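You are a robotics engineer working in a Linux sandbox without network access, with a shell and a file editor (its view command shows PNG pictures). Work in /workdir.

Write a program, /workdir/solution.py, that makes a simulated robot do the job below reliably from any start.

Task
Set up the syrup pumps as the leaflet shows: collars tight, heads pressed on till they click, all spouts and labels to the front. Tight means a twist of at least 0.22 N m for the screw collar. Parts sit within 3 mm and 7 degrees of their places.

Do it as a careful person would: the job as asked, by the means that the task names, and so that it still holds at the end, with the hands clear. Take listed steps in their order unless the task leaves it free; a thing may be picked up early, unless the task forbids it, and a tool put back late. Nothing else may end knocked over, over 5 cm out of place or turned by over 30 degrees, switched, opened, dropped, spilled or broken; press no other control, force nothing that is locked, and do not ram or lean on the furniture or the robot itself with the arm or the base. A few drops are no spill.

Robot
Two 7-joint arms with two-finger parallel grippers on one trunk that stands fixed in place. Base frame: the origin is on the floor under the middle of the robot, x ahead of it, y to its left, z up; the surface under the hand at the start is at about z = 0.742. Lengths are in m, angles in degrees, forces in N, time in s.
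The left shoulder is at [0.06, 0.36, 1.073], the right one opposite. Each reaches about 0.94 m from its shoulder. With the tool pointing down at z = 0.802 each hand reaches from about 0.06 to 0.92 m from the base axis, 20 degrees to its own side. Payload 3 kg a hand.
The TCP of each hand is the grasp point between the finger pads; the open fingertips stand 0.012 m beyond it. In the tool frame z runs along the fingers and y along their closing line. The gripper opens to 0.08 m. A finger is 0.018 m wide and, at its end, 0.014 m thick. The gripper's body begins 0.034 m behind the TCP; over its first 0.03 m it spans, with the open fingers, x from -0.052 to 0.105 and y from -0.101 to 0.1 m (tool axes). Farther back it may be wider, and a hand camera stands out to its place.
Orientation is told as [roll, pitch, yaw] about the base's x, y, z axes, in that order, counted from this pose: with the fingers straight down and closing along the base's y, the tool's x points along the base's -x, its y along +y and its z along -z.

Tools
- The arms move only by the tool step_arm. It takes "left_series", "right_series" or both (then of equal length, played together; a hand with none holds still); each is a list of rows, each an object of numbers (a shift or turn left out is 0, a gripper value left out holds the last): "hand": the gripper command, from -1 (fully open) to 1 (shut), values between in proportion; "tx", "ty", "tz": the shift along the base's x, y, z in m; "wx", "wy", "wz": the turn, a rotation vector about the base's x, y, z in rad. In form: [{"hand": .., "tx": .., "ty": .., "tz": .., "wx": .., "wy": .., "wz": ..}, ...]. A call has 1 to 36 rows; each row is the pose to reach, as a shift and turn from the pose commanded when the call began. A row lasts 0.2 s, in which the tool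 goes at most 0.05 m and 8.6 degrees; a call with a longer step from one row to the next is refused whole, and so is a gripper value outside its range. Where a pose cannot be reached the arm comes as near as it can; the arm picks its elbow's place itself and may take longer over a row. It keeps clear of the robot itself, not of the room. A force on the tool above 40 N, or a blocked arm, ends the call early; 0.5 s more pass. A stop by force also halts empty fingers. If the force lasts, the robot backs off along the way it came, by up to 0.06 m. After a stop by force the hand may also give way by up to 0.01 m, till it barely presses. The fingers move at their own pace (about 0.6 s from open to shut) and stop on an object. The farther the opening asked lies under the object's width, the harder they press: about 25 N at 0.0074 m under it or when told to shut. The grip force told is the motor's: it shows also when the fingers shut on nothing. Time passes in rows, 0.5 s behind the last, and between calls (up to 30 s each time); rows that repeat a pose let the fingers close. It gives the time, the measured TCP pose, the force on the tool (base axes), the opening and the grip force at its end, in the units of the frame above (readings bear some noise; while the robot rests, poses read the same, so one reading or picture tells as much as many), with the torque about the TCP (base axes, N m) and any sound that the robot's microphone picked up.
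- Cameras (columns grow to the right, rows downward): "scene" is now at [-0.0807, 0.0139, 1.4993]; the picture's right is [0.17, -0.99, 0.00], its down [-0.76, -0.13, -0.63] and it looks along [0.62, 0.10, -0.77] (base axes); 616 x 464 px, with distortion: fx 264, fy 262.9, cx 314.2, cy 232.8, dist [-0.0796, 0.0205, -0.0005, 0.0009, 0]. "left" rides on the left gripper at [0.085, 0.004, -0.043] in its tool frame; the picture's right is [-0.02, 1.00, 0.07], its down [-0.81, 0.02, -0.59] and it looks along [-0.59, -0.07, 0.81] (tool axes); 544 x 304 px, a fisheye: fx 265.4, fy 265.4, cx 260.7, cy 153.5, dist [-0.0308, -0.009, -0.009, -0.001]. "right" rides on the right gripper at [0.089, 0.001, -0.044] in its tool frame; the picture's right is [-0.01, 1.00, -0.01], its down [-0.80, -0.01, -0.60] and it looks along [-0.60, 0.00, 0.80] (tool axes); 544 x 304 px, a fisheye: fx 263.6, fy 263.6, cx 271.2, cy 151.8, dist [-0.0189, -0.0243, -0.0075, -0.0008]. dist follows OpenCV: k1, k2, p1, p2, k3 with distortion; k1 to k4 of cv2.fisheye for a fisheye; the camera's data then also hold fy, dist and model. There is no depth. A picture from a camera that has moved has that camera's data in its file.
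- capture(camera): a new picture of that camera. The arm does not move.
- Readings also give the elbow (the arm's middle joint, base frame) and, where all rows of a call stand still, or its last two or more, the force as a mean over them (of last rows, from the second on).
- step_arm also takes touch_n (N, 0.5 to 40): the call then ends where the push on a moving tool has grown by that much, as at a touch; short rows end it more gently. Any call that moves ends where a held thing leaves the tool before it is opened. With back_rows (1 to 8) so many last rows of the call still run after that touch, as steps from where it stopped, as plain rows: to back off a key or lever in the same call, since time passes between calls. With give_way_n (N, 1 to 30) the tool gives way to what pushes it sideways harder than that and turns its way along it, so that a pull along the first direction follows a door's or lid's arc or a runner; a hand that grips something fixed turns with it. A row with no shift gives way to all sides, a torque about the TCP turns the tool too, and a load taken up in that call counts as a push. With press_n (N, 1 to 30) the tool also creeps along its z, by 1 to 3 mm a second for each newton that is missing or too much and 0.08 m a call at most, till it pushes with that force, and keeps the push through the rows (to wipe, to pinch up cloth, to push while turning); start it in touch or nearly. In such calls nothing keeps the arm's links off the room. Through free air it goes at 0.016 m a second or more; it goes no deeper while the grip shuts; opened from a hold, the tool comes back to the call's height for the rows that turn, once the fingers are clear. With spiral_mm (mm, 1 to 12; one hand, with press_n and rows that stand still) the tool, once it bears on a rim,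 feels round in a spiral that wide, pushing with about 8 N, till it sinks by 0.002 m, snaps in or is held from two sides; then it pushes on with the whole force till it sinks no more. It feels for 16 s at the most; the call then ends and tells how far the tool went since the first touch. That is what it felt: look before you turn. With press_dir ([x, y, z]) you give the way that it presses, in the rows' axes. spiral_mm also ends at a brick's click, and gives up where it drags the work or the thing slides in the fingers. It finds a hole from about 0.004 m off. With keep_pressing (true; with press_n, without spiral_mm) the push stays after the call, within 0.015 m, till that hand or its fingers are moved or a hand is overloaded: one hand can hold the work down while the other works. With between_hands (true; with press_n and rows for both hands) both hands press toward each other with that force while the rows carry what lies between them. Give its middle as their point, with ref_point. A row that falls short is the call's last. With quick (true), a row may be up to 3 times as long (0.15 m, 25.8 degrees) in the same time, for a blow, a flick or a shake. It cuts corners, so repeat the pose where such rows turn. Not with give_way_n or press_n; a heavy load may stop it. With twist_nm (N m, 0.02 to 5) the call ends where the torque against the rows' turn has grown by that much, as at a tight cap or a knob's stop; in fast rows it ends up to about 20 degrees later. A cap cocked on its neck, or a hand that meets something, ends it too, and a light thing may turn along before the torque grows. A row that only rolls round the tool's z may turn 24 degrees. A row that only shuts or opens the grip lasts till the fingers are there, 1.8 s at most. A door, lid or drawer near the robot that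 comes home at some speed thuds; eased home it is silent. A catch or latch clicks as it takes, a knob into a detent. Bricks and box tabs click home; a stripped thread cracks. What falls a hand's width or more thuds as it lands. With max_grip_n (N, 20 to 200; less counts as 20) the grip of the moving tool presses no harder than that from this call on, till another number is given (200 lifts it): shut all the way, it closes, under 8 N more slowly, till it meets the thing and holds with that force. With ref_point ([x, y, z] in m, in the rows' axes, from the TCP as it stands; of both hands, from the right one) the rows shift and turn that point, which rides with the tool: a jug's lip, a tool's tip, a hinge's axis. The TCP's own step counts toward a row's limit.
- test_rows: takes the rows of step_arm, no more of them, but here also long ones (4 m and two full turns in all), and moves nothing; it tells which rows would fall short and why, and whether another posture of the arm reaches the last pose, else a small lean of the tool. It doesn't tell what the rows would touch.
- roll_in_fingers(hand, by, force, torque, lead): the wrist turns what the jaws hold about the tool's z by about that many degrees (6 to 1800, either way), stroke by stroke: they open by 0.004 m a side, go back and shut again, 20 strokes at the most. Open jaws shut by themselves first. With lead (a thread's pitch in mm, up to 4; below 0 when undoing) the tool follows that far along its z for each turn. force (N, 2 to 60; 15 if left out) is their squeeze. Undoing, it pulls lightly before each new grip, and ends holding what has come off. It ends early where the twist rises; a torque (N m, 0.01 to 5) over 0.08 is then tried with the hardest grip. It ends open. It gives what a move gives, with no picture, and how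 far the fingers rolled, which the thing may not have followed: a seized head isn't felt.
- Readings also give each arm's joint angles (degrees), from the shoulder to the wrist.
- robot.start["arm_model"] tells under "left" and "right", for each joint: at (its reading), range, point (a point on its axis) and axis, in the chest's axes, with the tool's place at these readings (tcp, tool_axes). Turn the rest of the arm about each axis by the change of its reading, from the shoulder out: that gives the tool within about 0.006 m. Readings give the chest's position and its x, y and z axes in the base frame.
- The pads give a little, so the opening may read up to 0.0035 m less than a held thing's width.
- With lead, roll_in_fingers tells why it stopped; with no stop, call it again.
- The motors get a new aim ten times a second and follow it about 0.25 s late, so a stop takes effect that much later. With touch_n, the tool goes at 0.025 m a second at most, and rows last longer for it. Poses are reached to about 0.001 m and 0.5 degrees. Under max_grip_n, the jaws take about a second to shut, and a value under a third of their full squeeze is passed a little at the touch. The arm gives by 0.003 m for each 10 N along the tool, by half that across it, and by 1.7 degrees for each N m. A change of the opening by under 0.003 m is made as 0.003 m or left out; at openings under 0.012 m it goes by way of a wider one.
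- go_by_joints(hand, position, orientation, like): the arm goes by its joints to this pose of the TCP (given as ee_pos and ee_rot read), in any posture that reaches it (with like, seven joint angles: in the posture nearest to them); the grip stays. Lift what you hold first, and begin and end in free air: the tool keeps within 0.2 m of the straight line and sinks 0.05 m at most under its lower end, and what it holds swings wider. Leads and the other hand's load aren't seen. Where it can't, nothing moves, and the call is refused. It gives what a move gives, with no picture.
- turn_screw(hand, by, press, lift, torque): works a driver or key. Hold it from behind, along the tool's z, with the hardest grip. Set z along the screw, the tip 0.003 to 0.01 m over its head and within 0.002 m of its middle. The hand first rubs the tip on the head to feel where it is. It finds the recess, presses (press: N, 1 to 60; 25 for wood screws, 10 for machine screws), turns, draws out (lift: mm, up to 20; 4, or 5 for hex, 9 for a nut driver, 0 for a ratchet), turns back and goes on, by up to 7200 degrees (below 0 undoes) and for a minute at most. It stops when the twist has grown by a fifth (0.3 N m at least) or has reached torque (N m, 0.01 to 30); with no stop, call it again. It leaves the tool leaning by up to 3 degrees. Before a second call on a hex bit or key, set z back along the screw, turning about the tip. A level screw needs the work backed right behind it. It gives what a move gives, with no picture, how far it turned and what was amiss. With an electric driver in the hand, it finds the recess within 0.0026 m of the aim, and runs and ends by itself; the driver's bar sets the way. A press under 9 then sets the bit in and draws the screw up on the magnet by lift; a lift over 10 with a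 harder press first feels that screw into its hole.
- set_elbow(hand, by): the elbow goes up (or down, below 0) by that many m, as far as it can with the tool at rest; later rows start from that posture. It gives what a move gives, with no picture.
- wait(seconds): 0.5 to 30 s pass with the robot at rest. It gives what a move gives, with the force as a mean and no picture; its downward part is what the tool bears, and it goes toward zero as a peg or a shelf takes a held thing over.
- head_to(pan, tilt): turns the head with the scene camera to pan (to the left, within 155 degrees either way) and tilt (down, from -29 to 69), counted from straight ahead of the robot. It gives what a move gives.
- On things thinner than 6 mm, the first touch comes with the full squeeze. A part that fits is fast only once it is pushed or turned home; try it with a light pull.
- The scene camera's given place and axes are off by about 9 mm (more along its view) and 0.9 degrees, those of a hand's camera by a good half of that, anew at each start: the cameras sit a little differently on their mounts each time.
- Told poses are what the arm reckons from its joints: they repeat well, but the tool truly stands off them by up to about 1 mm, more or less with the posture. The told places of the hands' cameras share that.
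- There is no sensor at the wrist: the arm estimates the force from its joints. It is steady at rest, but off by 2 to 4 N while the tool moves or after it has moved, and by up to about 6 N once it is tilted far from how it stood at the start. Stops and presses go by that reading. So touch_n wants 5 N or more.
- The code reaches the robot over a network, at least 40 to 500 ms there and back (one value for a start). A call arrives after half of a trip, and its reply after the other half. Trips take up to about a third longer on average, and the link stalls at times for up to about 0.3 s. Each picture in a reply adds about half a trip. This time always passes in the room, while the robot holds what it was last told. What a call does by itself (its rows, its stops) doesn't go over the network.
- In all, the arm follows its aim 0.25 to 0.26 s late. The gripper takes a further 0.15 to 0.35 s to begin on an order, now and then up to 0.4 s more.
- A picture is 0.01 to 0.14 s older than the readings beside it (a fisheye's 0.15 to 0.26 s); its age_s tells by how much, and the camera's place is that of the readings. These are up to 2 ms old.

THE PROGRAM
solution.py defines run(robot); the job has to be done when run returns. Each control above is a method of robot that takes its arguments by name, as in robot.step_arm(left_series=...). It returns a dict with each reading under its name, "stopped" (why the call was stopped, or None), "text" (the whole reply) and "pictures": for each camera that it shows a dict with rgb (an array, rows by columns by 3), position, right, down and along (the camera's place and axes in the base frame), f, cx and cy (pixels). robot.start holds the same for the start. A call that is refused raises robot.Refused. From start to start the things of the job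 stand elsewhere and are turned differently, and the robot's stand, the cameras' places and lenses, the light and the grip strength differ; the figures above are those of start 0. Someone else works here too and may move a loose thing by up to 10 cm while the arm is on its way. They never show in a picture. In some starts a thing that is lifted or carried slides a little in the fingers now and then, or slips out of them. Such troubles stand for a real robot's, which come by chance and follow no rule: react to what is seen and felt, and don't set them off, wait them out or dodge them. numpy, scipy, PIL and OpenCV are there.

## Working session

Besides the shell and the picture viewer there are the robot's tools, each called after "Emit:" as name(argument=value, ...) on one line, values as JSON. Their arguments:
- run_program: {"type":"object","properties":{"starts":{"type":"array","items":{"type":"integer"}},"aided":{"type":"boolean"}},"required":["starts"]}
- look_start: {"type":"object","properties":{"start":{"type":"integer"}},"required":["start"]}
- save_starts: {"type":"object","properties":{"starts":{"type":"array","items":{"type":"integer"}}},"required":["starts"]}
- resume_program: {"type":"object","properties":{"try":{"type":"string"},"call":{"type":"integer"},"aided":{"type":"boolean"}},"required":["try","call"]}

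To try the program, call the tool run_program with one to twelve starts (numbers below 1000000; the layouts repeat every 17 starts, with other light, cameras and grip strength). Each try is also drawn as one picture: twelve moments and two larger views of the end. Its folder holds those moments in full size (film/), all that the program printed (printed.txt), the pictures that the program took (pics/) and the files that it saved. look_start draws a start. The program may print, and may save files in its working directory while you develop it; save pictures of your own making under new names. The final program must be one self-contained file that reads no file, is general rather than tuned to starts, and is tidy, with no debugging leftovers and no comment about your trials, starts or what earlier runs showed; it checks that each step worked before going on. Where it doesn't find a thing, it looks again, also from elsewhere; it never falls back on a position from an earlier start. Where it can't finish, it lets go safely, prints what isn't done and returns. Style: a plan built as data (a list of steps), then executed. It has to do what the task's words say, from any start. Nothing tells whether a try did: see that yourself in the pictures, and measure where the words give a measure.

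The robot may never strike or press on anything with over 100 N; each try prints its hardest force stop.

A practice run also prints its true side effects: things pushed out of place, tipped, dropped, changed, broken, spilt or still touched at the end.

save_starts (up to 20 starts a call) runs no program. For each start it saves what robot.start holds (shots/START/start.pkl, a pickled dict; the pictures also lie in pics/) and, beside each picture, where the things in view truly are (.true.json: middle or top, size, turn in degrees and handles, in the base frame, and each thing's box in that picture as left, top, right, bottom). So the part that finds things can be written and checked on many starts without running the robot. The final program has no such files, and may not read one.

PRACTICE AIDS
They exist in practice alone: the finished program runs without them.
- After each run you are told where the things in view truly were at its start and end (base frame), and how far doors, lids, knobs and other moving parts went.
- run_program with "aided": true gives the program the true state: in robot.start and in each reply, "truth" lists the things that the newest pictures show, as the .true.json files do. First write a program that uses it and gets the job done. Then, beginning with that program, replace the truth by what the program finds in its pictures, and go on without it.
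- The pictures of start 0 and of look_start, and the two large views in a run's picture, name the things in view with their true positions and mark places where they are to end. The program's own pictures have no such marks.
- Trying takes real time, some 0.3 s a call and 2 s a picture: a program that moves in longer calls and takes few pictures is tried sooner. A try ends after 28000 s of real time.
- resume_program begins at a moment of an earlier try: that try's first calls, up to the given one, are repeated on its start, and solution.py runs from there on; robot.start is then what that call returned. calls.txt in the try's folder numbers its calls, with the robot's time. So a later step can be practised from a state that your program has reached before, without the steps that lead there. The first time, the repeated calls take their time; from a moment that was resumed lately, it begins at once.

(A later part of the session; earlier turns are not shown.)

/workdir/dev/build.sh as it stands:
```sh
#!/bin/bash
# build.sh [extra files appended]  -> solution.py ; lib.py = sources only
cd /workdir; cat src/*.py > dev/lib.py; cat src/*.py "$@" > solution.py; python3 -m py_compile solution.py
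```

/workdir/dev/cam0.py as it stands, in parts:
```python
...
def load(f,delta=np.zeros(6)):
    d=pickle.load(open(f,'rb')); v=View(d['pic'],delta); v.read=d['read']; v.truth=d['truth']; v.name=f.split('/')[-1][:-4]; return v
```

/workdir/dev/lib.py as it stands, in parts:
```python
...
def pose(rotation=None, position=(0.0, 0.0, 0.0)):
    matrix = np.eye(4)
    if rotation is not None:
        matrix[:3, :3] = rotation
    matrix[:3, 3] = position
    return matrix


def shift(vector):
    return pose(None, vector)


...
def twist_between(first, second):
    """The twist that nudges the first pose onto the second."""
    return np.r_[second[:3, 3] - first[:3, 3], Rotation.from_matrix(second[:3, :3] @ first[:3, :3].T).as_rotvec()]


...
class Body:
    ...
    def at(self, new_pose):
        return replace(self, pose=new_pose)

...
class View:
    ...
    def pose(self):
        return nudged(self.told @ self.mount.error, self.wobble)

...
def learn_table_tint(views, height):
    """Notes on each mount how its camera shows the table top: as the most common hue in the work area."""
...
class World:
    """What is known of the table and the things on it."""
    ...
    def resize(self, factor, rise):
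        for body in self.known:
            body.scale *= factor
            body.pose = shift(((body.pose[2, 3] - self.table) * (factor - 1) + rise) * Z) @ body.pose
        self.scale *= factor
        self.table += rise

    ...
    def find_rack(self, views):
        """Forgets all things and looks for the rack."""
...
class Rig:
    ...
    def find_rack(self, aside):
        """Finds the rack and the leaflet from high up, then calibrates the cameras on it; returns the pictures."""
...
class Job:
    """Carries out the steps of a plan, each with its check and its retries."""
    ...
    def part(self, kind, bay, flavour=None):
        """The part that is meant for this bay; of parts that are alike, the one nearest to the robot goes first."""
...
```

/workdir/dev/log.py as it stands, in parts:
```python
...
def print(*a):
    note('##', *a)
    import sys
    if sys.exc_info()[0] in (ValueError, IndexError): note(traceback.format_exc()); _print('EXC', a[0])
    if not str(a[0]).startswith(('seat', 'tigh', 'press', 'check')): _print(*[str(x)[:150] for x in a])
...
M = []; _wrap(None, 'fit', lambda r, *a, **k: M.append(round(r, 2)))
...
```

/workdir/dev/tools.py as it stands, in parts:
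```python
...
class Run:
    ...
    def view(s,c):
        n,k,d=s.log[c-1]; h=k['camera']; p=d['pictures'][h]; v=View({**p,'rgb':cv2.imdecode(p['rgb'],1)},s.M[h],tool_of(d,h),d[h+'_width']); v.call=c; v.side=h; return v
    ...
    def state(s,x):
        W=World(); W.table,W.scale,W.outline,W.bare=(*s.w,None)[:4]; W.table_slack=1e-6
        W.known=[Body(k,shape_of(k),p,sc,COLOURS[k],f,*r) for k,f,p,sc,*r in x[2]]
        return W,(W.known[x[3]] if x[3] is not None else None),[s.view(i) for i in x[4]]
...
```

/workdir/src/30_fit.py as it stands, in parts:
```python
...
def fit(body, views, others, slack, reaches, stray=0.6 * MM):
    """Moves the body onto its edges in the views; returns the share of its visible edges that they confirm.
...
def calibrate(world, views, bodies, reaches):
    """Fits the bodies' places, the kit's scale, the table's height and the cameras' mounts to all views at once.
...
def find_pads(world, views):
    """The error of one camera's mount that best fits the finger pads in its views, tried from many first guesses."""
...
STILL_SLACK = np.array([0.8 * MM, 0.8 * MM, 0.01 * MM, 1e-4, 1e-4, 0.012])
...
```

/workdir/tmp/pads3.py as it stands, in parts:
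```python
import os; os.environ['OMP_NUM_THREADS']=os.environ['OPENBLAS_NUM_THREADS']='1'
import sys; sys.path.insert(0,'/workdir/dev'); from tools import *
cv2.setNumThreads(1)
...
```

```bash
cd /workdir && cp tmp/solution_final_v1.py solution.py; cat tmp/p0.txt | awk '$6>1.6||$14>1.6||$9<0.55||$17<0.55'; wc -l tmp/p0.txt; for d in runs/060*; do echo $d; sed -n '/slipped/,$p' $d/log.txt | cut -c1-150 | head -42; done
```

```text
059_start206 | raw  8.7 diff  0.5 merit 0.68 0.71 | raw 31.0 diff 24.4 merit 0.15 0.72 21s
046_start120 | raw 28.0 diff 11.1 merit 0.31 0.72 | raw 12.9 diff  0.6 merit 0.64 0.66 16s
43 tmp/p0.txt
runs/060_start202
runs/060_start211
[122] ## seat the berry plate (bay 2): the plate has slipped out of the fingers
[124]    recovered
[142]    search_for   moved 46.7 0.9 err -0.6 -0.6 -0.6 yaw -0 tilt 0/0
[142]    -> [ 0.652 -0.1    0.757]
[151]    remeasure True 0.57 0.53 moved 0.6 0.6 err -0.9 -0.1 -0.6 yaw 0 tilt 0/0
[151]    find_print  0.94 0.32 0.3 0.3 moved 0.0 0.0 err -0.9 -0.1 -0.6 yaw 0 tilt 0/0
[151] STEP seat the honey plate (bay 3) t 384 cpu 110
[156]    confirm True 0.8 0.8 0.82 moved 0.3 0.1 err -0.8 0.3 -0.3 yaw 180 tilt 0/0
[156]    find_print  0.06 0.94 0.3 0.3 moved 0.0 180.0 err -0.8 0.3 -0.3 yaw -0 tilt 0/0
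[156]    legs [('right', 47, 0, 'lean', 0, [0.636, -0.174, 0.74])] True from [ 0.561 -0.417  0.757]
[160]    confirm True 0.69 0.71 0.74 moved 0.2 0.1 err -0.8 0.1 -0.3 yaw -0 tilt 0/0
[165]    measure_load  0.82 0.86 0.82 max 0.86 moved 0.7 0.2 err -0.6 -0.2 -0.1 yaw 0 tilt 0/0
[166]     step_arm right [ 0.6363 -0.1745  0.7954] F [1.0, 0.3, -0.4] stopped in row 10 (right hand): the held thing left the tool; the commanded pose
[166] ## seat the honey plate (bay 3): the plate has slipped out of the fingers
[168]    recovered
[188]    search_for   moved 28.6 0.5 err -1.0 0.2 -0.6 yaw 0 tilt 0/0
[188]    -> [ 0.636 -0.173  0.757]
[199]    remeasure True 0.55 0.55 moved 0.6 0.2 err -1.0 -0.5 -0.6 yaw -0 tilt 0/0
[199]    find_print  0.94 0.29 0.3 0.3 moved 0.0 0.0 err -1.0 -0.5 -0.6 yaw -0 tilt 0/0
[199] STEP seat the maple bottle (bay 1) t 500 cpu 135
[206]    confirm True 0.38 0.38 0.41 moved 0.8 0.2 err -0.9 0.1 -0.7 yaw -90 tilt 0/0
[211]    find_print  0.08 0.95 0.13 0.5 moved 0.0 90.0 err -0.9 0.1 -0.7 yaw 0 tilt 0/0
[211]    legs [('left', 51, 0, 'lean', 0, [0.715, -0.034, 0.74])] True from [0.772 0.386 0.789]
[215]    confirm True 0.47 0.48 0.53 moved 0.3 0.1 err -0.7 -0.2 -0.7 yaw 0 tilt 0/0
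[221]    measure_load  0.57 0.58 0.5 max 0.58 moved 0.7 0.0 err -0.5 -0.3 0.4 yaw 0 tilt 0/0
[227]     step_arm left [ 0.7156 -0.034   0.8202] F [0.1, -1.1, 2.1] stopped in row 13 touch
[227]    lowered [0.2 0.2 1.1]
[236]    confirm True 0.38 0.41 0.39 moved 0.1 0.1 err 0.3 0.3 -0.4 yaw 1 tilt 0/0
[238]    find_print  0.96 0.5 0.5 0.12 moved 0.0 0.0 err 0.3 0.3 -0.4 yaw 1 tilt 0/0
[238] STEP seat the berry bottle (bay 2) t 568 cpu 139
[242]    confirm True 0.6 0.6 0.65 moved 0.4 0.3 err -0.7 -0.2 -0.7 yaw 90 tilt 0/0
[246]    find_print  0.21 0.04 0.21 0.95 moved 0.0 90.0 err -0.7 -0.2 -0.7 yaw 0 tilt 0/0
[246]    legs [('right', 51, 0, 'lean', 0, [0.698, -0.109, 0.74])] True from [0.643 0.105 0.789]
[254]    confirm True 0.52 0.55 0.58 moved 0.2 0.2 err -0.7 -0.0 -0.7 yaw 0 tilt 0/0
[259]    measure_load  0.64 0.71 0.6 max 0.71 moved 0.8 0.1 err -0.4 0.3 -0.0 yaw 1 tilt 0/1
[265]    lowered [0.3 0.5 0.6]
[274]    confirm True 0.55 0.56 0.58 moved 0.3 0.1 err -0.3 -0.5 -0.4 yaw 0 tilt 0/0
[276]    find_print  0.95 0.5 0.05 0.5 moved 0.0 0.0 err -0.3 -0.5 -0.4 yaw 0 tilt 0/0
[276] STEP seat the honey bottle (bay 3) t 643 cpu 142
[280]    confirm True 0.53 0.56 0.55 moved 0.7 0.4 err -0.3 -0.1 -0.7 yaw -89 tilt 0/0
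[280]    find_print  0.5 0.9 0.5 0.5 moved 0.0 90.0 err -0.3 -0.1 -0.7 yaw 1 tilt 0/0
[280]    legs [('right', 51, 1, 'lean', 0, [0.681, -0.185, 0.74])] True from [0.623 0.2   0.789]
```

```bash
cd /workdir && dev/e <<'E'
sub('20','''    error: np.ndarray = field(default_factory=pose)
''','''    error: np.ndarray = field(default_factory=pose)
    first_guess: np.ndarray = field(default_factory=pose)
''')
sub('40','view.wobble, view.mount.error = np.zeros(6), pose()','view.wobble, view.mount.error = np.zeros(6), view.mount.first_guess')
sub('40','''        learn_table_tint(views, self.table)
''','''        learn_table_tint(views, self.table)
        for mount in {view.mount for view in views if view.pads}:
            own_views = [view for view in views if view.pads and view.mount is mount]
            mount.error = mount.first_guess = find_pads(self, own_views)
''')
E
cat > tmp/cal.py <<'E'
import os; os.environ['OMP_NUM_THREADS']=os.environ['OPENBLAS_NUM_THREADS']='1'
import sys; sys.path.insert(0,'/workdir/dev'); from tools import *
cv2.setNumThreads(1)
hard='206 120 159 129 111 97 126 116 108 102 103 114'.split()
for f in sorted(glob.glob('runs/s*x/pads.pkl'),key=lambda f:(hard+[f.split('start')[1].split('x')[0]]).index(f.split('start')[1].split('x')[0])):
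    r=Run(f[5:-9]); G=pickle.load(open(f,'rb')); t=time.time(); W0,_,_=r.state(r.snaps[0]); V=[r.view(c) for c in r.caps if c<r.snaps[0][0]]
    old={h:m.error for h,m in r.M.items()}
    for m in r.M.values(): m.error=pose(); m.known=False
    lib.find_pads=lambda w,vs:G[vs[0].side]; W=World()
    try: W.find_rack(V[:4])
    except Trouble as e: print(f,e); continue
    rack=W.known[0]; calibrate(W,V,[rack],(12,8,6,4,3))
    for m in r.M.values(): m.known=True
    calibrate(W,V,[rack],(3,3,2,2)); me=fit(rack.at(rack.pose),V,[],STILL_SLACK,(3,3)); dz=W0.table-W.table
    W.resize(1,dz); W.table_slack=1e-6; calibrate(W,V,[rack],(8,6,4,3,3,2,2,2))
    print(f[6:-10],'merit %.2f dz %.1f ds %.3f'%(me,dz*1e3,W.scale-W0.scale),((rack.middle-W0.known[0].middle)*1e3).round(1),*[(twist_between(old[h],m.error)*[1e3,1e3,1e3,57.3,57.3,57.3]).round(1) for h,m in r.M.items()],'%.0fs'%(time.time()-t),flush=True)
E
(nohup python3 tmp/cal.py > tmp/c0.txt 2>&1 &); sleep 2
grep STEP runs/060_start211/log.txt | head -3;  grep STEP runs/060_start202/log.txt | head -5; sed -n '124,134p' runs/058_start211/calls.txt; sed -n '206,214p' runs/058_start202/calls.txt
cat > tmp/lim.py <<'E'
_seat0 = Job.seat; FIRST = [1]
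def _seat1(s, step):
    if FIRST:
        FIRST.clear(); p = s.part(step.kind, step.bay, step.flavour); p.lost = True
        p.pose = shift(np.array({'maple': (0.64, -0.03, 0.79), 'honey': (0.66, -0.23, 0.79)}[step.flavour]) - p.middle) @ p.pose
    return _seat0(s, step)
Job.seat = _seat1
E
dev/build.sh dev/log.py dev/resume.py tmp/lim.py; c=$(grep 'STEP seat the maple plate' runs/060_start211/log.txt | head -1 | sed 's/\[\([0-9]*\).*/\1/'); echo "060_start211 $c 1" > tmp/resume.txt; cat tmp/resume.txt
```

```text
[44] STEP seat the trough (bay 2) t 145 cpu 84
[76] STEP seat the maple plate (bay 1) t 220 cpu 87
[106] STEP seat the berry plate (bay 2) t 276 cpu 89
[40] STEP seat the trough (bay 2) t 152 cpu 94
[70] STEP seat the maple plate (bay 1) t 214 cpu 97
[113] STEP seat the berry plate (bay 2) t 309 cpu 101
[148] STEP seat the honey plate (bay 3) t 385 cpu 104
[184] STEP seat the maple bottle (bay 1) t 468 cpu 107
124 321.6 s go_by_joints
125 321.6 s capture
126 324.7 s go_by_joints
127 324.8 s capture
128 327.2 s go_by_joints
129 327.3 s capture
130 331.1 s go_by_joints
131 331.2 s capture
132 334.8 s go_by_joints
133 334.9 s capture
134 343.5 s go_by_joints
206 525.1 s go_by_joints
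207 526.3 s step_arm
208 526.5 s capture
209 528.1 s step_arm
210 535.7 s go_by_joints
211 536.0 s capture
212 552.5 s step_arm
213 553.6 s step_arm
214 555.5 s go_by_joints
060_start211 76 1
```

Emit:
resume_program(try="058_start211", call=130, aided=true)

```text
start 211: the program ran to its end; ended at 817 s after 211 calls; force stops 0; side effects: none; picture: runs/061_start211/film.png
truly, at the start (base frame, m): drip trough middle [0.508, -0.015, 0.744], turned -107.0 degrees; maple plate middle [0.582, -0.485, 0.757], turned 107.0 degrees; maple bottle middle [0.773, 0.386, 0.79], turned -158.0 degrees; pump stem middle [0.817, -0.285, 0.812], turned 146.0 degrees; berry plate middle [0.541, -0.348, 0.757], turned 107.0 degrees; berry bottle middle [0.644, 0.105, 0.79], turned 54.0 degrees; pump stem middle [0.783, -0.327, 0.812], turned -55.0 degrees; honey plate middle [0.562, -0.417, 0.757], turned 107.0 degrees; honey bottle middle [0.623, 0.2, 0.79], turned -43.0 degrees; pump stem middle [0.749, -0.368, 0.812], turned 136.0 degrees; screw collar middle [0.492, -0.186, 0.745], turned -87.0 degrees; pump head middle [0.848, 0.208, 0.747], turned 63.0 degrees; screw collar middle [0.453, -0.303, 0.745], turned -144.0 degrees; pump head middle [0.793, 0.125, 0.759], turned -115.0 degrees; screw collar middle [0.395, -0.421, 0.745], turned 50.0 degrees; pump head middle [0.736, 0.075, 0.76], turned -82.0 degrees
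truly, at the end (base frame, m): drip trough middle [0.617, -0.091, 0.749], turned -103.0 degrees; maple plate middle [0.67, -0.025, 0.758], turned -103.0 degrees; maple bottle middle [0.773, 0.386, 0.79], turned -158.0 degrees; pump stem middle [0.817, -0.285, 0.812], turned 146.0 degrees; berry plate middle [0.541, -0.348, 0.757], turned 107.0 degrees; berry bottle middle [0.644, 0.105, 0.79], turned 54.0 degrees; pump stem middle [0.783, -0.327, 0.812], turned -55.0 degrees; honey plate middle [0.562, -0.417, 0.757], turned 107.0 degrees; honey bottle middle [0.623, 0.2, 0.79], turned -43.0 degrees; pump stem middle [0.749, -0.368, 0.812], turned 136.0 degrees; screw collar middle [0.492, -0.186, 0.745], turned -87.0 degrees; pump head middle [0.848, 0.208, 0.747], turned 63.0 degrees; screw collar middle [0.453, -0.303, 0.745], turned -144.0 degrees; pump head middle [0.793, 0.125, 0.759], turned -115.0 degrees; screw collar middle [0.395, -0.421, 0.745], turned 50.0 degrees; pump head middle [0.736, 0.075, 0.76], turned -82.0 degrees
All steps are done.
```

```bash
cd /workdir; cut -c1-150 runs/061*/log.txt | head -50; c=$(grep 'STEP seat the honey plate' runs/060_start202/log.txt | head -1 | sed 's/\[\([0-9]*\).*/\1/'); echo "060_start202 $c 1" > tmp/resume.txt; cat tmp/resume.txt
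```

```text
[0] resumed 060_start211 76
[1] STEP seat the maple plate (bay 1) t 332 cpu 1
[17]    search_for   moved 35.0 100.1 err -0.0 -0.4 0.1 yaw 0 tilt 97/90
[17]    -> [ 0.631 -0.036  0.747]
[25]    remeasure True 0.47 0.48 moved 1.5 1.5 err -0.6 0.6 -0.7 yaw 1 tilt 96/90
[29]    find_print  0.01 0.5 0.01 0.5 moved 0.0 180.0 err -0.6 0.6 -0.7 yaw -179 tilt 96/90
[29]    legs [] False from [ 0.63  -0.035  0.746]
[29]    slide left 0 [ -8. -18.   0.] cpu 37
[36]     step_arm left [ 0.6314 -0.0351  0.7616] F [2.9, -1.8, 1.7] stopped in row 8 touch
[49]    remeasure True 0.5 0.52 moved 1.8 6.9 err -0.5 -0.0 0.1 yaw 179 tilt 91/90
[53]    find_print  0.5 0.01 0.5 0.01 moved 0.0 0.0 err -0.5 -0.0 0.1 yaw 179 tilt 91/90
[53]    legs [('left', 47, 1, 'lean', 60, [0.495, 0.014, 1.087]), ('right', 5, 2, 'lean', 0, [0.67, -0.024, 0.74])] True from [ 0.624 -0.054  0.747]
[57]    confirm True 0.6 0.6 0.91 moved 0.2 0.2 err -0.5 -0.1 0.1 yaw 180 tilt 91/90
[59] ## seat the maple plate (bay 1): the fingers did not close on the plate
[61]    recovered
[79]    search_for   moved 22.8 176.4 err -0.3 -0.1 -0.2 yaw 0 tilt 89/90
[79]    -> [ 0.63  -0.032  0.747]
[87]    remeasure True 0.61 0.6 moved 0.4 0.2 err 0.1 -0.1 -0.2 yaw 0 tilt 89/90
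[91]    find_print  0.01 0.5 0.01 0.5 moved 0.0 180.0 err 0.1 -0.1 -0.2 yaw -180 tilt 89/90
[91]    legs [] False from [ 0.63  -0.032  0.747]
[91]    slide right 0 [ -1. -20.   0.] cpu 87
[98]     step_arm right [ 0.6307 -0.0318  0.761 ] F [0.2, 0.2, 0.6] stopped in row 8 touch
[111]    remeasure True 0.56 0.58 moved 1.5 1.1 err 0.4 0.6 -0.2 yaw -179 tilt 89/90
[115]    find_print  0.5 0.01 0.5 0.01 moved 0.0 0.0 err 0.4 0.6 -0.2 yaw -179 tilt 89/90
[115]    legs [('left', 47, 1, 'lean', 60, [0.495, 0.014, 1.087]), ('right', 5, 2, 'lean', 0, [0.67, -0.024, 0.74])] True from [ 0.629 -0.05   0.747]
[122]    confirm True 0.84 0.85 0.89 moved 0.1 0.1 err 0.3 0.6 -0.2 yaw -180 tilt 89/90
[127]    measure_load  0.45 0.62 0.3 max 0.62 moved 0.8 0.4 err 0.1 -0.9 0.3 yaw -180 tilt 60/119
[133]    measure_load  0.52 0.48 0.41 max 0.54 moved 0.9 0.3 err 0.2 -0.7 0.7 yaw -179 tilt 60/120
[142]    measure_load  0.44 0.54 0.49 max 0.59 moved 0.4 0.1 err -0.2 -0.3 0.7 yaw -179 tilt 0/180
[149]    lowered [-0.6 -0.2  7. ]
[157]    confirm True 0.56 0.51 0.67 moved 0.6 0.0 err -0.4 -0.5 -0.6 yaw 179 tilt 0/180
[165]    find_print  0.03 0.04 0.3 0.3 moved 34.2 180.0 err -0.4 -0.5 -0.6 yaw -1 tilt 180/180
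[165]    legs [('left', 47, 1, 'lean', 90, [0.5, 0.017, 1.095]), ('right', 5, 2, 'lean', 0, [0.67, -0.024, 0.74])] True from [ 0.67  -0.024  0.757]
[172]    confirm True 0.54 0.58 0.63 moved 0.4 0.1 err -0.6 -0.2 -0.6 yaw -1 tilt 180/180
[177]    measure_load  0.49 0.6 0.83 max 0.83 moved 2.8 7.1 err -0.3 0.3 0.1 yaw -0 tilt 84/90
[183]    measure_load  0.68 0.68 0.62 max 0.68 moved 1.1 0.2 err 0.3 0.3 -1.6 yaw -1 tilt 90/95
[192]    measure_load  0.37 0.46 0.47 max 0.52 moved 0.1 0.1 err -0.1 0.4 -1.1 yaw 0 tilt 0/1
[199]    lowered [ 0.5 -0.3  6.5]
[207]    confirm True 0.39 0.45 0.67 moved 0.6 0.1 err -0.0 0.5 -0.6 yaw 0 tilt 0/0
[207]    find_print  0.93 0.14 0.3 0.3 moved 0.0 0.0 err -0.0 0.5 -0.6 yaw 0 tilt 0/0
[211] ## All steps are done.
[211] END cpu 126
060_start202 148 1
```

Emit:
resume_program(try="058_start202", call=210, aided=true)

```text
start 202: the program ran to its end; ended at 905 s after 140 calls; force stops 0; side effects: none; picture: runs/062_start202/film.png
truly, at the start (base frame, m): drip trough middle [0.448, 0.167, 0.739], turned -81.0 degrees; maple plate middle [0.626, -0.191, 0.752], turned 116.0 degrees; maple bottle middle [0.479, 0.556, 0.784], turned -168.0 degrees; pump stem middle [0.732, -0.066, 0.806], turned 148.0 degrees; berry plate middle [0.595, -0.127, 0.752], turned 116.0 degrees; berry bottle middle [0.441, 0.322, 0.784], turned 15.0 degrees; pump stem middle [0.729, -0.119, 0.806], turned 36.0 degrees; honey plate middle [0.657, -0.254, 0.752], turned 116.0 degrees; honey bottle middle [0.522, 0.328, 0.784], turned -103.0 degrees; pump stem middle [0.726, -0.171, 0.806], turned 79.0 degrees; screw collar middle [0.461, -0.003, 0.74], turned 139.0 degrees; pump head middle [0.684, 0.54, 0.743], turned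 114.0 degrees; screw collar middle [0.483, -0.078, 0.74], turned -157.0 degrees; pump head middle [0.58, 0.409, 0.754], turned -30.0 degrees; screw collar middle [0.475, -0.247, 0.74], turned -111.0 degrees; pump head middle [0.608, 0.304, 0.743], turned -136.0 degrees
truly, at the end (base frame, m): drip trough middle [0.575, 0.129, 0.745], turned -86.0 degrees; maple plate middle [0.607, 0.207, 0.753], turned -86.0 degrees; maple bottle middle [0.479, 0.556, 0.784], turned -168.0 degrees; pump stem middle [0.732, -0.065, 0.806], turned 148.0 degrees; berry plate middle [0.612, 0.13, 0.753], turned -85.0 degrees; berry bottle middle [0.441, 0.322, 0.784], turned 15.0 degrees; pump stem middle [0.73, -0.118, 0.806], turned 36.0 degrees; honey plate middle [0.618, 0.055, 0.753], turned -86.0 degrees; honey bottle middle [0.522, 0.328, 0.784], turned -103.0 degrees; pump stem middle [0.728, -0.17, 0.806], turned 80.0 degrees; screw collar middle [0.461, -0.003, 0.74], turned 139.0 degrees; pump head middle [0.684, 0.54, 0.743], turned 114.0 degrees; screw collar middle [0.483, -0.078, 0.74], turned -157.0 degrees; pump head middle [0.58, 0.409, 0.754], turned -30.0 degrees; screw collar middle [0.475, -0.247, 0.74], turned -111.0 degrees; pump head middle [0.608, 0.304, 0.743], turned -136.0 degrees
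All steps are done.
```

```bash
cd /workdir; cp tmp/solution_final_v1.py solution.py; cut -c1-150 runs/062*/log.txt | head -50; cat tmp/c0.txt;  cat tmp/p0.txt | awk '$6>1.6||$14>1.6||$9<0.55||$17<0.55'; wc -l tmp/p0.txt
```

```text
[0] resumed 060_start202 148
[1] STEP seat the honey plate (bay 3) t 537 cpu 1
[19]    search_for   moved 29.5 116.0 err -0.5 0.6 0.5 yaw 1 tilt 116/115
[19]    -> [ 0.671 -0.208  0.741]
[30]    remeasure True 0.63 0.63 moved 0.8 0.5 err -0.5 -0.1 1.0 yaw 0 tilt 116/115
[30]    find_print  0.81 0.5 0.02 0.5 moved 0.0 0.0 err -0.5 -0.1 1.0 yaw 0 tilt 116/115
[30]    legs [] False from [ 0.671 -0.209  0.741]
[30]    slide right 30 [-43.  90.   0.] cpu 41
[34]     step_arm right [ 0.6732 -0.2082  0.7581] F [-0.4, 1.6, 0.1] stopped in row 10 touch
[53]    remeasure True 0.42 0.58 moved 9.9 4.0 err -0.4 -0.6 7.0 yaw 0 tilt 112/90
[53]    find_print  0.88 0.5 0.12 0.5 moved 0.0 0.0 err -0.4 -0.6 7.0 yaw 0 tilt 112/90
[53]    legs [('right', 47, 1, 'lean', 60, [0.496, -0.014, 1.082]), ('left', 5, 2, 'lean', 0, [0.618, 0.055, 0.736])] True from [ 0.633 -0.128  0.74 ]
[58]    confirm True 0.41 0.5 0.71 moved 0.3 0.1 err -0.1 -0.6 7.0 yaw 0 tilt 112/90
[60] ## seat the honey plate (bay 3): the fingers did not close on the plate
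[62]    recovered
[83]    search_for   moved 13.4 22.5 err -0.7 -1.1 0.2 yaw 0 tilt 90/90
[83]    -> [ 0.632 -0.128  0.733]
[95]    remeasure True 0.74 0.72 moved 0.2 0.1 err -0.7 -0.9 0.2 yaw 0 tilt 90/90
[97]    find_print  0.83 0.5 0.5 0.5 moved 0.0 0.0 err -0.7 -0.9 0.2 yaw 0 tilt 90/90
[97]    legs [('right', 47, 1, 'lean', 53, [0.498, -0.013, 1.081]), ('left', 5, 2, 'lean', 0, [0.618, 0.055, 0.736])] True from [ 0.632 -0.128  0.733]
[101]    confirm True 0.85 0.87 0.87 moved 0.2 0.1 err -0.5 -0.9 0.2 yaw 0 tilt 90/90
[106]    measure_load  0.6 0.5 0.44 max 0.66 moved 0.9 0.2 err -1.1 -0.6 0.5 yaw 0 tilt 53/53
[112]    measure_load  0.56 0.56 0.52 max 0.56 moved 0.5 0.0 err 0.3 0.2 0.7 yaw 0 tilt 53/53
[121]    measure_load  0.52 0.61 0.61 max 0.73 moved 0.4 0.1 err 0.4 -0.8 4.0 yaw 0 tilt 0/1
[128]    lowered [-0.1  0.2  6.4]
[136]    confirm True 0.53 0.53 0.6 moved 0.2 0.1 err -0.1 0.3 -0.3 yaw 0 tilt 0/0
[136]    find_print  0.94 0.5 0.3 0.3 moved 0.0 0.0 err -0.1 0.3 -0.3 yaw 0 tilt 0/0
[140] ## All steps are done.
[140] END cpu 93
059_start206 merit 0.53 dz 0.0 ds 0.001 [-0.1  0.2  0. ] [ 0.  0. -0.  0.  0.  0.] [ 2.6 11.3 -6.4  1.6 -0.5 -0.1] 23s
046_start120 merit 0.51 dz 1.4 ds 0.002 [-0.2 -0.5  0. ] [-0.2  4.2 -5.   0.7 -0.1 -0.1] [ 0.   0.1 -0.   0.   0.   0. ] 22s
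050_start159 merit 0.51 dz -0.1 ds 0.000 [0. 0. 0.] [-0.  0.  0.  0.  0.  0.] [ 0.  0.  0.  0. -0.  0.] 21s
047_start129 merit 0.51 dz -0.5 ds -0.000 [ 0. -0. -0.] [-0.  -0.1 -0.  -0.  -0.  -0. ] [-0.  0.  0. -0.  0.  0.] 22s
043_start111 merit 0.49 dz 0.4 ds -0.000 [-0.  0. -0.] [-0. -0.  0. -0.  0. -0.] [-0.  -0.  -0.1 -0.   0.  -0. ] 22s
041_start97 merit 0.55 dz 0.4 ds 0.000 [0. 0. 0.] [ 0.  0.  0.  0. -0. -0.] [-0.  -0.1 -0.1 -0.   0.   0. ] 23s
047_start126 merit 0.51 dz -0.2 ds 0.000 [0. 0. 0.] [-0.  0.  0.  0.  0. -0.] [-0. -0. -0. -0.  0.  0.] 20s
046_start116 merit 0.57 dz 0.3 ds -0.000 [ 0. -0. -0.] [ 0. -0. -0. -0. -0. -0.] [-0.  0.  0.  0. -0.  0.] 24s
043_start108 merit 0.55 dz -0.6 ds -0.000 [-0. -0. -0.] [-0.  -0.1 -0.  -0.   0.   0. ] [-0. -0. -0. -0.  0. -0.] 34s
043_start102 merit 0.56 dz 0.4 ds -0.000 [-0.  0. -0.] [ 0.  0.  0. -0. -0. -0.] [-0.  0.  0.  0.  0. -0.] 41s
043_start103 merit 0.53 dz 0.7 ds 0.000 [0. 0. 0.] [ 0. -0.  0. -0. -0. -0.] [ 0. -0. -0. -0. -0. -0.] 35s
046_start114 merit 0.53 dz 0.3 ds -0.000 [ 0. -0. -0.] [ 0.  0. -0.  0. -0. -0.] [-0. -0.  0. -0. -0. -0.] 31s
050_start156 merit 0.49 dz -1.0 ds 0.000 [ 0. -0.  0.] [-0. -0. -0. -0.  0. -0.] [ 0. -0. -0. -0. -0. -0.] 41s
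050_start151 merit 0.56 dz 0.6 ds -0.000 [-0.  0. -0.] [-0.  0.  0.  0.  0.  0.] [ 0.  0. -0.  0.  0. -0.] 44s
047_start130 merit 0.53 dz 0.6 ds -0.000 [-0. -0. -0.] [-0.  0.  0. -0. -0. -0.] [-0. -0. -0. -0.  0. -0.] 39s
039_start78 merit 0.56 dz -0.1 ds -0.000 [ 0. -0. -0.] [-0.  0.  0.  0. -0. -0.] [ 0. -0. -0. -0. -0. -0.] 32s
047_start132 merit 0.52 dz 0.2 ds 0.000 [ 0. -0.  0.] [-0.  0. -0.  0. -0. -0.] [-0. -0. -0.  0. -0.  0.] 35s
050_start152 merit 0.52 dz 0.0 ds -0.000 [-0. -0. -0.] [ 0.  0.  0.  0. -0.  0.] [-0. -0. -0. -0.  0. -0.] 43s
041_start90 merit 0.51 dz -0.2 ds 0.000 [0. 0. 0.] [-0. -0. -0. -0.  0. -0.] [ 0. -0. -0. -0. -0.  0.] 31s
047_start135 merit 0.54 dz -0.6 ds 0.000 [0. 0. 0.] [-0.  0.  0.  0.  0. -0.] [-0.  -0.  -0.1 -0.  -0.  -0. ] 31s
041_start98 merit 0.57 dz -0.0 ds 0.000 [-0.  0.  0.] [-0. -0. -0. -0. -0. -0.] [-0. -0. -0. -0.  0. -0.] 33s
046_start119 merit 0.50 dz 0.7 ds 0.000 [ 0. -0.  0.] [-0. -0. -0. -0.  0.  0.] [-0. -0. -0. -0.  0. -0.] 34s
041_start92 merit 0.48 dz 0.0 ds 0.000 [ 0. -0.  0.] [-0. -0. -0. -0. -0. -0.] [ 0.  0. -0.  0. -0.  0.] 29s
043_start106 merit 0.51 dz 0.3 ds -0.000 [-0.  0. -0.] [-0.  0.  0.  0. -0.  0.] [ 0.  0.  0. -0. -0. -0.] 30s
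039_start86 merit 0.53 dz 0.0 ds -0.000 [-0. -0. -0.] [-0. -0.  0. -0.  0.  0.] [-0.  0. -0. -0.  0. -0.] 31s
050_start161 merit 0.52 dz -0.1 ds -0.000 [ 0.  0. -0.] [-0. -0.  0. -0.  0. -0.] [ 0. -0. -0. -0. -0.  0.] 30s
050_start155 merit 0.54 dz 0.6 ds -0.000 [ 0.  0. -0.] [-0.  0.  0.  0. -0.  0.] [-0. -0.  0. -0.  0.  0.] 34s
046_start125 merit 0.52 dz 0.1 ds -0.000 [-0. -0. -0.] [-0.  0. -0.  0.  0. -0.] [-0. -0. -0. -0. -0. -0.] 29s
038_start74 merit 0.51 dz -0.3 ds 0.001 [ 0. -0.  0.] [-0.   0.1 -0.   0.   0.   0. ] [-0.  0. -0.  0.  0. -0.] 31s
039_start81 merit 0.52 dz -1.1 ds 0.000 [ 0. -0.  0.] [-0.  -0.  -0.1 -0.   0.  -0. ] [ 0.  0. -0.  0. -0.  0.] 31s
041_start100 merit 0.52 dz -0.0 ds 0.000 [ 0. -0.  0.] [-0. -0. -0. -0.  0. -0.] [-0. -0. -0. -0. -0.  0.] 32s
043_start110 merit 0.54 dz 0.7 ds 0.000 [0. 0. 0.] [ 0. -0. -0.  0. -0.  0.] [-0.  0.  0.  0.  0. -0.] 29s
050_start158 merit 0.55 dz -0.1 ds -0.000 [ 0.  0. -0.] [-0.  0.  0.  0.  0. -0.] [-0. -0. -0. -0.  0.  0.] 31s
043_start113 merit 0.56 dz 0.5 ds 0.000 [-0. -0.  0.] [ 0.  0.  0.  0. -0. -0.] [-0.  0. -0.  0. -0. -0.] 31s
039_start83 merit 0.51 dz -0.0 ds -0.000 [-0.  0. -0.] [-0.  0.  0.  0.  0. -0.] [-0.  0. -0.  0.  0. -0.] 30s
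046_start122 merit 0.55 dz 0.0 ds -0.000 [-0.  0. -0.] [ 0.  0.  0.  0. -0. -0.] [-0.  0.  0.  0.  0. -0.] 33s
041_start95 merit 0.56 dz -0.2 ds -0.000 [ 0. -0. -0.] [-0. -0.  0. -0.  0. -0.] [-0.  0. -0. -0. -0. -0.] 31s
041_start91 merit 0.52 dz 0.5 ds -0.000 [ 0. -0. -0.] [ 0.  0.  0.  0. -0. -0.] [-0. -0. -0. -0.  0.  0.] 30s
046_start117 merit 0.54 dz 0.8 ds -0.000 [-0.  0. -0.] [-0.  0. -0.  0.  0.  0.] [-0. -0.  0. -0. -0. -0.] 30s
059_start206 | raw  8.7 diff  0.5 merit 0.68 0.71 | raw 31.0 diff 24.4 merit 0.15 0.72 21s
046_start120 | raw 28.0 diff 11.1 merit 0.31 0.72 | raw 12.9 diff  0.6 merit 0.64 0.66 16s
039_start82 | raw 26.3 diff  2.9 merit 0.51 0.58 | raw  7.9 diff  0.9 merit 0.62 0.66 31s
83 tmp/p0.txt
```

```bash
cd /workdir && pkill -f tmp/cal.py; dev/e <<'E'
sub('70','''        part.pose, part.steady = leg.place, False

    def bring''','''        part.pose, part.steady, part.lost = leg.place, False, True

    def bring''')
E
dev/build.sh; python3 dev/unused.py; python3 -m pyflakes solution.py 2>/dev/null; head -36 solution.py; diff tmp/solution_final_v1.py solution.py | grep -c '^>' ; cp solution.py tmp/solution_final_v2.py; rm -rf tmp/src_ctx14; cp -r src tmp/src_ctx14; mkdir -p tmp/short; mv runs/s*x tmp/short/
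```

```text
def run 2492
def check 2427
long [] lines 2505
"""Sets up the syrup station: trough, name plates, bottles, pump stems, screw collars and pump heads.

Every part has a small solid model. The models are found in the pictures by colour and fitted to the edges;
the same fit calibrates the hand cameras. Grasps are chosen against these models, and each part is looked at
before it is taken, in the fingers, and after it is let go.

Poses are 4 x 4 matrices in the base frame. Lengths are in m, but models are drawn in mm. Angles are in degrees.
"""
import itertools
import warnings
from contextlib import contextmanager, suppress
from dataclasses import dataclass, field, replace
from functools import cached_property, lru_cache

import cv2
import numpy as np
from scipy import ndimage
from scipy.spatial import ConvexHull, KDTree
from scipy.spatial.transform import Rotation

MM = 0.001
X, Y, Z = np.eye(3)
SIDES = ("left", "right")


class Trouble(Exception):
    """A move or a check did not go as planned; the step looks again and retries."""


class Refusal(Trouble):
    """The robot refused a call, and nothing moved."""


class Impasse(Trouble):
    """No way is seen to go on with a step as things lie now."""

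82
```

Emit:
run_program(starts=[212,213,214,215,216,217])

```text
start 212: the program ran to its end; ended at 2484 s after 1136 calls; force stops 0; side effects: none; picture: runs/063_start212/film.png
truly, at the start (base frame, m): drip trough middle [0.465, 0.09, 0.757], turned 80.0 degrees; maple plate middle [0.57, -0.238, 0.771], turned 98.0 degrees; maple bottle middle [0.515, 0.263, 0.805], turned 30.0 degrees; pump stem middle [0.739, -0.259, 0.827], turned -114.0 degrees; berry plate middle [0.58, -0.311, 0.771], turned -81.0 degrees; berry bottle middle [0.552, 0.46, 0.805], turned 97.0 degrees; pump stem middle [0.71, -0.305, 0.827], turned 148.0 degrees; honey plate middle [0.591, -0.384, 0.771], turned 98.0 degrees; honey bottle middle [0.595, 0.346, 0.805], turned -103.0 degrees; pump stem middle [0.681, -0.352, 0.827], turned -141.0 degrees; screw collar middle [0.48, -0.125, 0.758], turned -49.0 degrees; pump head middle [0.749, 0.424, 0.761], turned 99.0 degrees; screw collar middle [0.492, -0.247, 0.758], turned -47.0 degrees; pump head middle [0.671, 0.316, 0.761], turned -162.0 degrees; screw collar middle [0.478, -0.35, 0.758], turned -39.0 degrees; pump head middle [0.69, 0.157, 0.761], turned 37.0 degrees
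truly, at the end (base frame, m): drip trough middle [0.572, 0.013, 0.763], turned 86.0 degrees; maple plate middle [0.616, 0.089, 0.772], turned -94.0 degrees; maple bottle middle [0.665, 0.085, 0.81], turned -94.0 degrees; pump stem middle [0.655, -0.072, 0.837], turned -94.0 degrees; berry plate middle [0.611, 0.011, 0.772], turned -94.0 degrees; berry bottle middle [0.659, 0.007, 0.81], turned -93.0 degrees; pump stem middle [0.658, 0.006, 0.837], turned 173.0 degrees; honey plate middle [0.605, -0.07, 0.772], turned -94.0 degrees; honey bottle middle [0.654, -0.072, 0.81], turned -94.0 degrees; pump stem middle [0.664, 0.085, 0.837], turned -140.0 degrees; screw collar middle [0.659, 0.007, 0.865], turned 29.0 degrees; pump head middle [0.625, -0.07, 0.912], turned -94.0 degrees; screw collar middle [0.654, -0.072, 0.865], turned 27.0 degrees; pump head middle [0.634, 0.087, 0.912], turned -94.0 degrees; screw collar middle [0.665, 0.085, 0.865], turned 18.0 degrees; pump head middle [0.629, 0.009, 0.912], turned -94.0 degrees
seat the maple bottle (bay 1): the bottle has slipped out of the fingers
All steps are done.

start 213: the program ran to its end; ended at 2195 s after 951 calls; force stops 0; side effects: none; picture: runs/063_start213/film.png
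truly, at the start (base frame, m): drip trough middle [0.379, 0.037, 0.744], turned -94.0 degrees; maple plate middle [0.596, -0.214, 0.758], turned -112.0 degrees; maple bottle middle [0.315, 0.352, 0.792], turned -84.0 degrees; pump stem middle [0.791, -0.09, 0.816], turned 114.0 degrees; berry plate middle [0.625, -0.144, 0.758], turned 68.0 degrees; berry bottle middle [0.35, 0.213, 0.792], turned -27.0 degrees; pump stem middle [0.768, -0.141, 0.816], turned 33.0 degrees; honey plate middle [0.567, -0.284, 0.758], turned -112.0 degrees; honey bottle middle [0.45, 0.363, 0.792], turned 106.0 degrees; pump stem middle [0.744, -0.193, 0.816], turned 152.0 degrees; screw collar middle [0.395, -0.129, 0.745], turned -125.0 degrees; pump head middle [0.537, 0.514, 0.747], turned 69.0 degrees; screw collar middle [0.394, -0.225, 0.745], turned 21.0 degrees; pump head middle [0.598, 0.396, 0.759], turned 130.0 degrees; screw collar middle [0.469, -0.373, 0.745], turned -103.0 degrees; pump head middle [0.565, 0.327, 0.753], turned -90.0 degrees
truly, at the end (base frame, m): drip trough middle [0.462, 0.057, 0.75], turned -79.0 degrees; maple plate middle [0.485, 0.144, 0.759], turned -79.0 degrees; maple bottle middle [0.535, 0.154, 0.798], turned -79.0 degrees; pump stem middle [0.567, -0.006, 0.826], turned 115.0 degrees; berry plate middle [0.501, 0.064, 0.759], turned -79.0 degrees; berry bottle middle [0.551, 0.074, 0.798], turned -79.0 degrees; pump stem middle [0.551, 0.075, 0.826], turned 38.0 degrees; honey plate middle [0.518, -0.016, 0.759], turned -79.0 degrees; honey bottle middle [0.567, -0.006, 0.798], turned -79.0 degrees; pump stem middle [0.535, 0.154, 0.826], turned 154.0 degrees; screw collar middle [0.551, 0.074, 0.854], turned -13.0 degrees; pump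 head middle [0.505, 0.148, 0.903], turned -79.0 degrees; screw collar middle [0.535, 0.154, 0.854], turned 66.0 degrees; pump head middle [0.537, -0.013, 0.903], turned -77.0 degrees; screw collar middle [0.567, -0.006, 0.854], turned 12.0 degrees; pump head middle [0.521, 0.069, 0.903], turned -78.0 degrees
All steps are done.

start 214: the program ran to its end; ended at 3611 s after 1419 calls; force stops 0; side effects: none; picture: runs/063_start214/film.png
truly, at the start (base frame, m): drip trough middle [0.413, 0.187, 0.745], turned -78.0 degrees; maple plate middle [0.543, -0.143, 0.758], turned 86.0 degrees; maple bottle middle [0.419, 0.442, 0.791], turned -8.0 degrees; pump stem middle [0.659, 0.144, 0.814], turned 2.0 degrees; berry plate middle [0.548, -0.07, 0.758], turned 86.0 degrees; berry bottle middle [0.414, 0.69, 0.791], turned -63.0 degrees; pump stem middle [0.647, 0.091, 0.814], turned 73.0 degrees; honey plate middle [0.554, 0.003, 0.758], turned 86.0 degrees; honey bottle middle [0.329, 0.362, 0.791], turned 44.0 degrees; pump stem middle [0.636, 0.037, 0.814], turned -105.0 degrees; screw collar middle [0.361, 0.091, 0.746], turned -9.0 degrees; pump head middle [0.555, 0.596, 0.761], turned -74.0 degrees; screw collar middle [0.43, -0.001, 0.746], turned -80.0 degrees; pump head middle [0.578, 0.529, 0.761], turned -119.0 degrees; screw collar middle [0.446, -0.143, 0.746], turned 93.0 degrees; pump head middle [0.6, 0.406, 0.748], turned -20.0 degrees
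truly, at the end (base frame, m): drip trough middle [0.465, 0.229, 0.75], turned -80.0 degrees; maple plate middle [0.489, 0.314, 0.759], turned -80.0 degrees; maple bottle middle [0.536, 0.321, 0.797], turned -80.0 degrees; pump stem middle [0.564, 0.169, 0.824], turned -16.0 degrees; berry plate middle [0.503, 0.236, 0.759], turned -80.0 degrees; berry bottle middle [0.55, 0.245, 0.797], turned -80.0 degrees; pump stem middle [0.55, 0.245, 0.824], turned 94.0 degrees; honey plate middle [0.516, 0.16, 0.759], turned -80.0 degrees; honey bottle middle [0.564, 0.169, 0.797], turned -79.0 degrees; pump stem middle [0.536, 0.322, 0.824], turned -84.0 degrees; screw collar middle [0.536, 0.321, 0.851], turned 125.0 degrees; pump head middle [0.507, 0.316, 0.898], turned -79.0 degrees; screw collar middle [0.55, 0.245, 0.85], turned 52.0 degrees; pump head middle [0.521, 0.241, 0.897], turned -80.0 degrees; screw collar middle [0.564, 0.169, 0.85], turned 177.0 degrees; pump head middle [0.535, 0.164, 0.898], turned -81.0 degrees
seat the honey plate (bay 3): the plate has slipped out of the fingers
seat the head (bay 2): the head has slipped out of the fingers
seat the head (bay 2): the head has slipped out of the fingers
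All steps are done.

start 215: the program ran to its end; ended at 2314 s after 940 calls; force stops 0; side effects: none; picture: runs/063_start215/film.png
truly, at the start (base frame, m): drip trough middle [0.501, 0.092, 0.749], turned 88.0 degrees; maple plate middle [0.567, -0.257, 0.763], turned -85.0 degrees; maple bottle middle [0.484, 0.347, 0.798], turned -52.0 degrees; pump stem middle [0.775, -0.145, 0.822], turned 83.0 degrees; berry plate middle [0.561, -0.193, 0.763], turned 97.0 degrees; berry bottle middle [0.556, 0.525, 0.798], turned 118.0 degrees; pump stem middle [0.745, -0.194, 0.822], turned -53.0 degrees; honey plate middle [0.574, -0.333, 0.763], turned -85.0 degrees; honey bottle middle [0.514, 0.25, 0.798], turned 87.0 degrees; pump stem middle [0.714, -0.242, 0.822], turned -71.0 degrees; screw collar middle [0.47, -0.132, 0.75], turned -26.0 degrees; pump head middle [0.672, 0.485, 0.764], turned -136.0 degrees; screw collar middle [0.456, -0.212, 0.75], turned -174.0 degrees; pump head middle [0.673, 0.38, 0.764], turned -43.0 degrees; screw collar middle [0.478, -0.3, 0.75], turned 24.0 degrees; pump head middle [0.709, 0.293, 0.764], turned 49.0 degrees
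truly, at the end (base frame, m): drip trough middle [0.586, 0.096, 0.755], turned 91.0 degrees; maple plate middle [0.625, 0.178, 0.764], turned -89.0 degrees; maple bottle middle [0.676, 0.18, 0.804], turned -89.0 degrees; pump stem middle [0.678, 0.015, 0.832], turned 83.0 degrees; berry plate middle [0.627, 0.098, 0.764], turned -89.0 degrees; berry bottle middle [0.677, 0.098, 0.804], turned -89.0 degrees; pump stem middle [0.677, 0.098, 0.832], turned -58.0 degrees; honey plate middle [0.627, 0.014, 0.764], turned -89.0 degrees; honey bottle middle [0.679, 0.015, 0.804], turned -89.0 degrees; pump stem middle [0.676, 0.18, 0.832], turned -66.0 degrees; screw collar middle [0.677, 0.098, 0.86], turned -30.0 degrees; pump head middle [0.645, 0.18, 0.91], turned -89.0 degrees; screw collar middle [0.676, 0.18, 0.86], turned -97.0 degrees; pump head middle [0.646, 0.097, 0.91], turned -89.0 degrees; screw collar middle [0.679, 0.015, 0.86], turned -9.0 degrees; pump head middle [0.647, 0.014, 0.91], turned -89.0 degrees
seat the berry bottle (bay 2): the bottle has slipped out of the fingers
All steps are done.

start 216: the program ran to its end; ended at 2286 s after 924 calls; force stops 0; side effects: none; picture: runs/063_start216/film.png
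truly, at the start (base frame, m): drip trough middle [0.377, 0.119, 0.742], turned 112.0 degrees; maple plate middle [0.555, -0.178, 0.757], turned 97.0 degrees; maple bottle middle [0.345, 0.438, 0.793], turned 178.0 degrees; pump stem middle [0.669, -0.073, 0.818], turned 51.0 degrees; berry plate middle [0.545, -0.098, 0.757], turned 97.0 degrees; berry bottle middle [0.33, 0.289, 0.793], turned 117.0 degrees; pump stem middle [0.707, -0.119, 0.818], turned 65.0 degrees; honey plate middle [0.566, -0.258, 0.757], turned 97.0 degrees; honey bottle middle [0.425, 0.338, 0.793], turned -177.0 degrees; pump stem middle [0.745, -0.166, 0.818], turned -18.0 degrees; screw collar middle [0.423, -0.084, 0.743], turned -35.0 degrees; pump head middle [0.519, 0.53, 0.758], turned 156.0 degrees; screw collar middle [0.436, -0.144, 0.743], turned -66.0 degrees; pump head middle [0.513, 0.43, 0.755], turned -70.0 degrees; screw collar middle [0.462, -0.277, 0.743], turned -155.0 degrees; pump head middle [0.575, 0.316, 0.746], turned -50.0 degrees
truly, at the end (base frame, m): drip trough middle [0.49, 0.128, 0.748], turned 104.0 degrees; maple plate middle [0.511, 0.221, 0.758], turned -76.0 degrees; maple bottle middle [0.563, 0.234, 0.8], turned -76.0 degrees; pump stem middle [0.563, 0.234, 0.829], turned 26.0 degrees; berry plate middle [0.532, 0.138, 0.758], turned -76.0 degrees; berry bottle middle [0.583, 0.15, 0.8], turned -77.0 degrees; pump stem middle [0.583, 0.15, 0.829], turned 67.0 degrees; honey plate middle [0.552, 0.054, 0.758], turned -76.0 degrees; honey bottle middle [0.604, 0.067, 0.8], turned -77.0 degrees; pump stem middle [0.603, 0.067, 0.829], turned -16.0 degrees; screw collar middle [0.563, 0.234, 0.859], turned 41.0 degrees; pump head middle [0.551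, 0.142, 0.911], turned -76.0 degrees; screw collar middle [0.583, 0.15, 0.859], turned -93.0 degrees; pump head middle [0.531, 0.226, 0.911], turned -76.0 degrees; screw collar middle [0.604, 0.067, 0.859], turned -145.0 degrees; pump head middle [0.572, 0.059, 0.911], turned -77.0 degrees
seat the collar (bay 2): the collar is no longer where it was
All steps are done.

start 217: the program ran to its end; ended at 2336 s after 979 calls; force stops 0; side effects: none; picture: runs/063_start217/film.png
truly, at the start (base frame, m): drip trough middle [0.424, 0.173, 0.741], turned -111.0 degrees; maple plate middle [0.565, -0.128, 0.754], turned 100.0 degrees; maple bottle middle [0.365, 0.418, 0.786], turned -46.0 degrees; pump stem middle [0.705, -0.115, 0.808], turned 41.0 degrees; berry plate middle [0.586, -0.267, 0.754], turned 99.0 degrees; berry bottle middle [0.497, 0.549, 0.786], turned 104.0 degrees; pump stem middle [0.7, -0.167, 0.808], turned 106.0 degrees; honey plate middle [0.576, -0.197, 0.754], turned 99.0 degrees; honey bottle middle [0.678, 0.126, 0.786], turned 86.0 degrees; pump stem middle [0.694, -0.22, 0.808], turned 113.0 degrees; screw collar middle [0.443, -0.025, 0.742], turned 114.0 degrees; pump head middle [0.6, 0.4, 0.747], turned -8.0 degrees; screw collar middle [0.459, -0.125, 0.742], turned 177.0 degrees; pump head middle [0.592, 0.345, 0.755], turned -48.0 degrees; screw collar middle [0.503, -0.18, 0.742], turned -88.0 degrees; pump head middle [0.572, 0.273, 0.755], turned -113.0 degrees
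truly, at the end (base frame, m): drip trough middle [0.527, 0.075, 0.746], turned -85.0 degrees; maple plate middle [0.556, 0.153, 0.755], turned -84.0 degrees; maple bottle middle [0.603, 0.157, 0.792], turned -85.0 degrees; pump stem middle [0.617, 0.006, 0.817], turned 50.0 degrees; berry plate middle [0.564, 0.077, 0.755], turned -85.0 degrees; berry bottle middle [0.61, 0.082, 0.792], turned -85.0 degrees; pump stem middle [0.61, 0.081, 0.817], turned 121.0 degrees; honey plate middle [0.57, 0.003, 0.755], turned -85.0 degrees; honey bottle middle [0.617, 0.007, 0.792], turned -85.0 degrees; pump stem middle [0.604, 0.157, 0.817], turned 73.0 degrees; screw collar middle [0.603, 0.157, 0.843], turned 40.0 degrees; pump head middle [0.589, 0.003, 0.889], turned -84.0 degrees; screw collar middle [0.61, 0.082, 0.843], turned 68.0 degrees; pump head middle [0.582, 0.079, 0.889], turned -85.0 degrees; screw collar middle [0.617, 0.007, 0.843], turned 168.0 degrees; pump head middle [0.575, 0.154, 0.889], turned -85.0 degrees
All steps are done.
```

```bash
cd /workdir; cmp solution.py tmp/solution_final_v2.py
```

```text
(no output)
```

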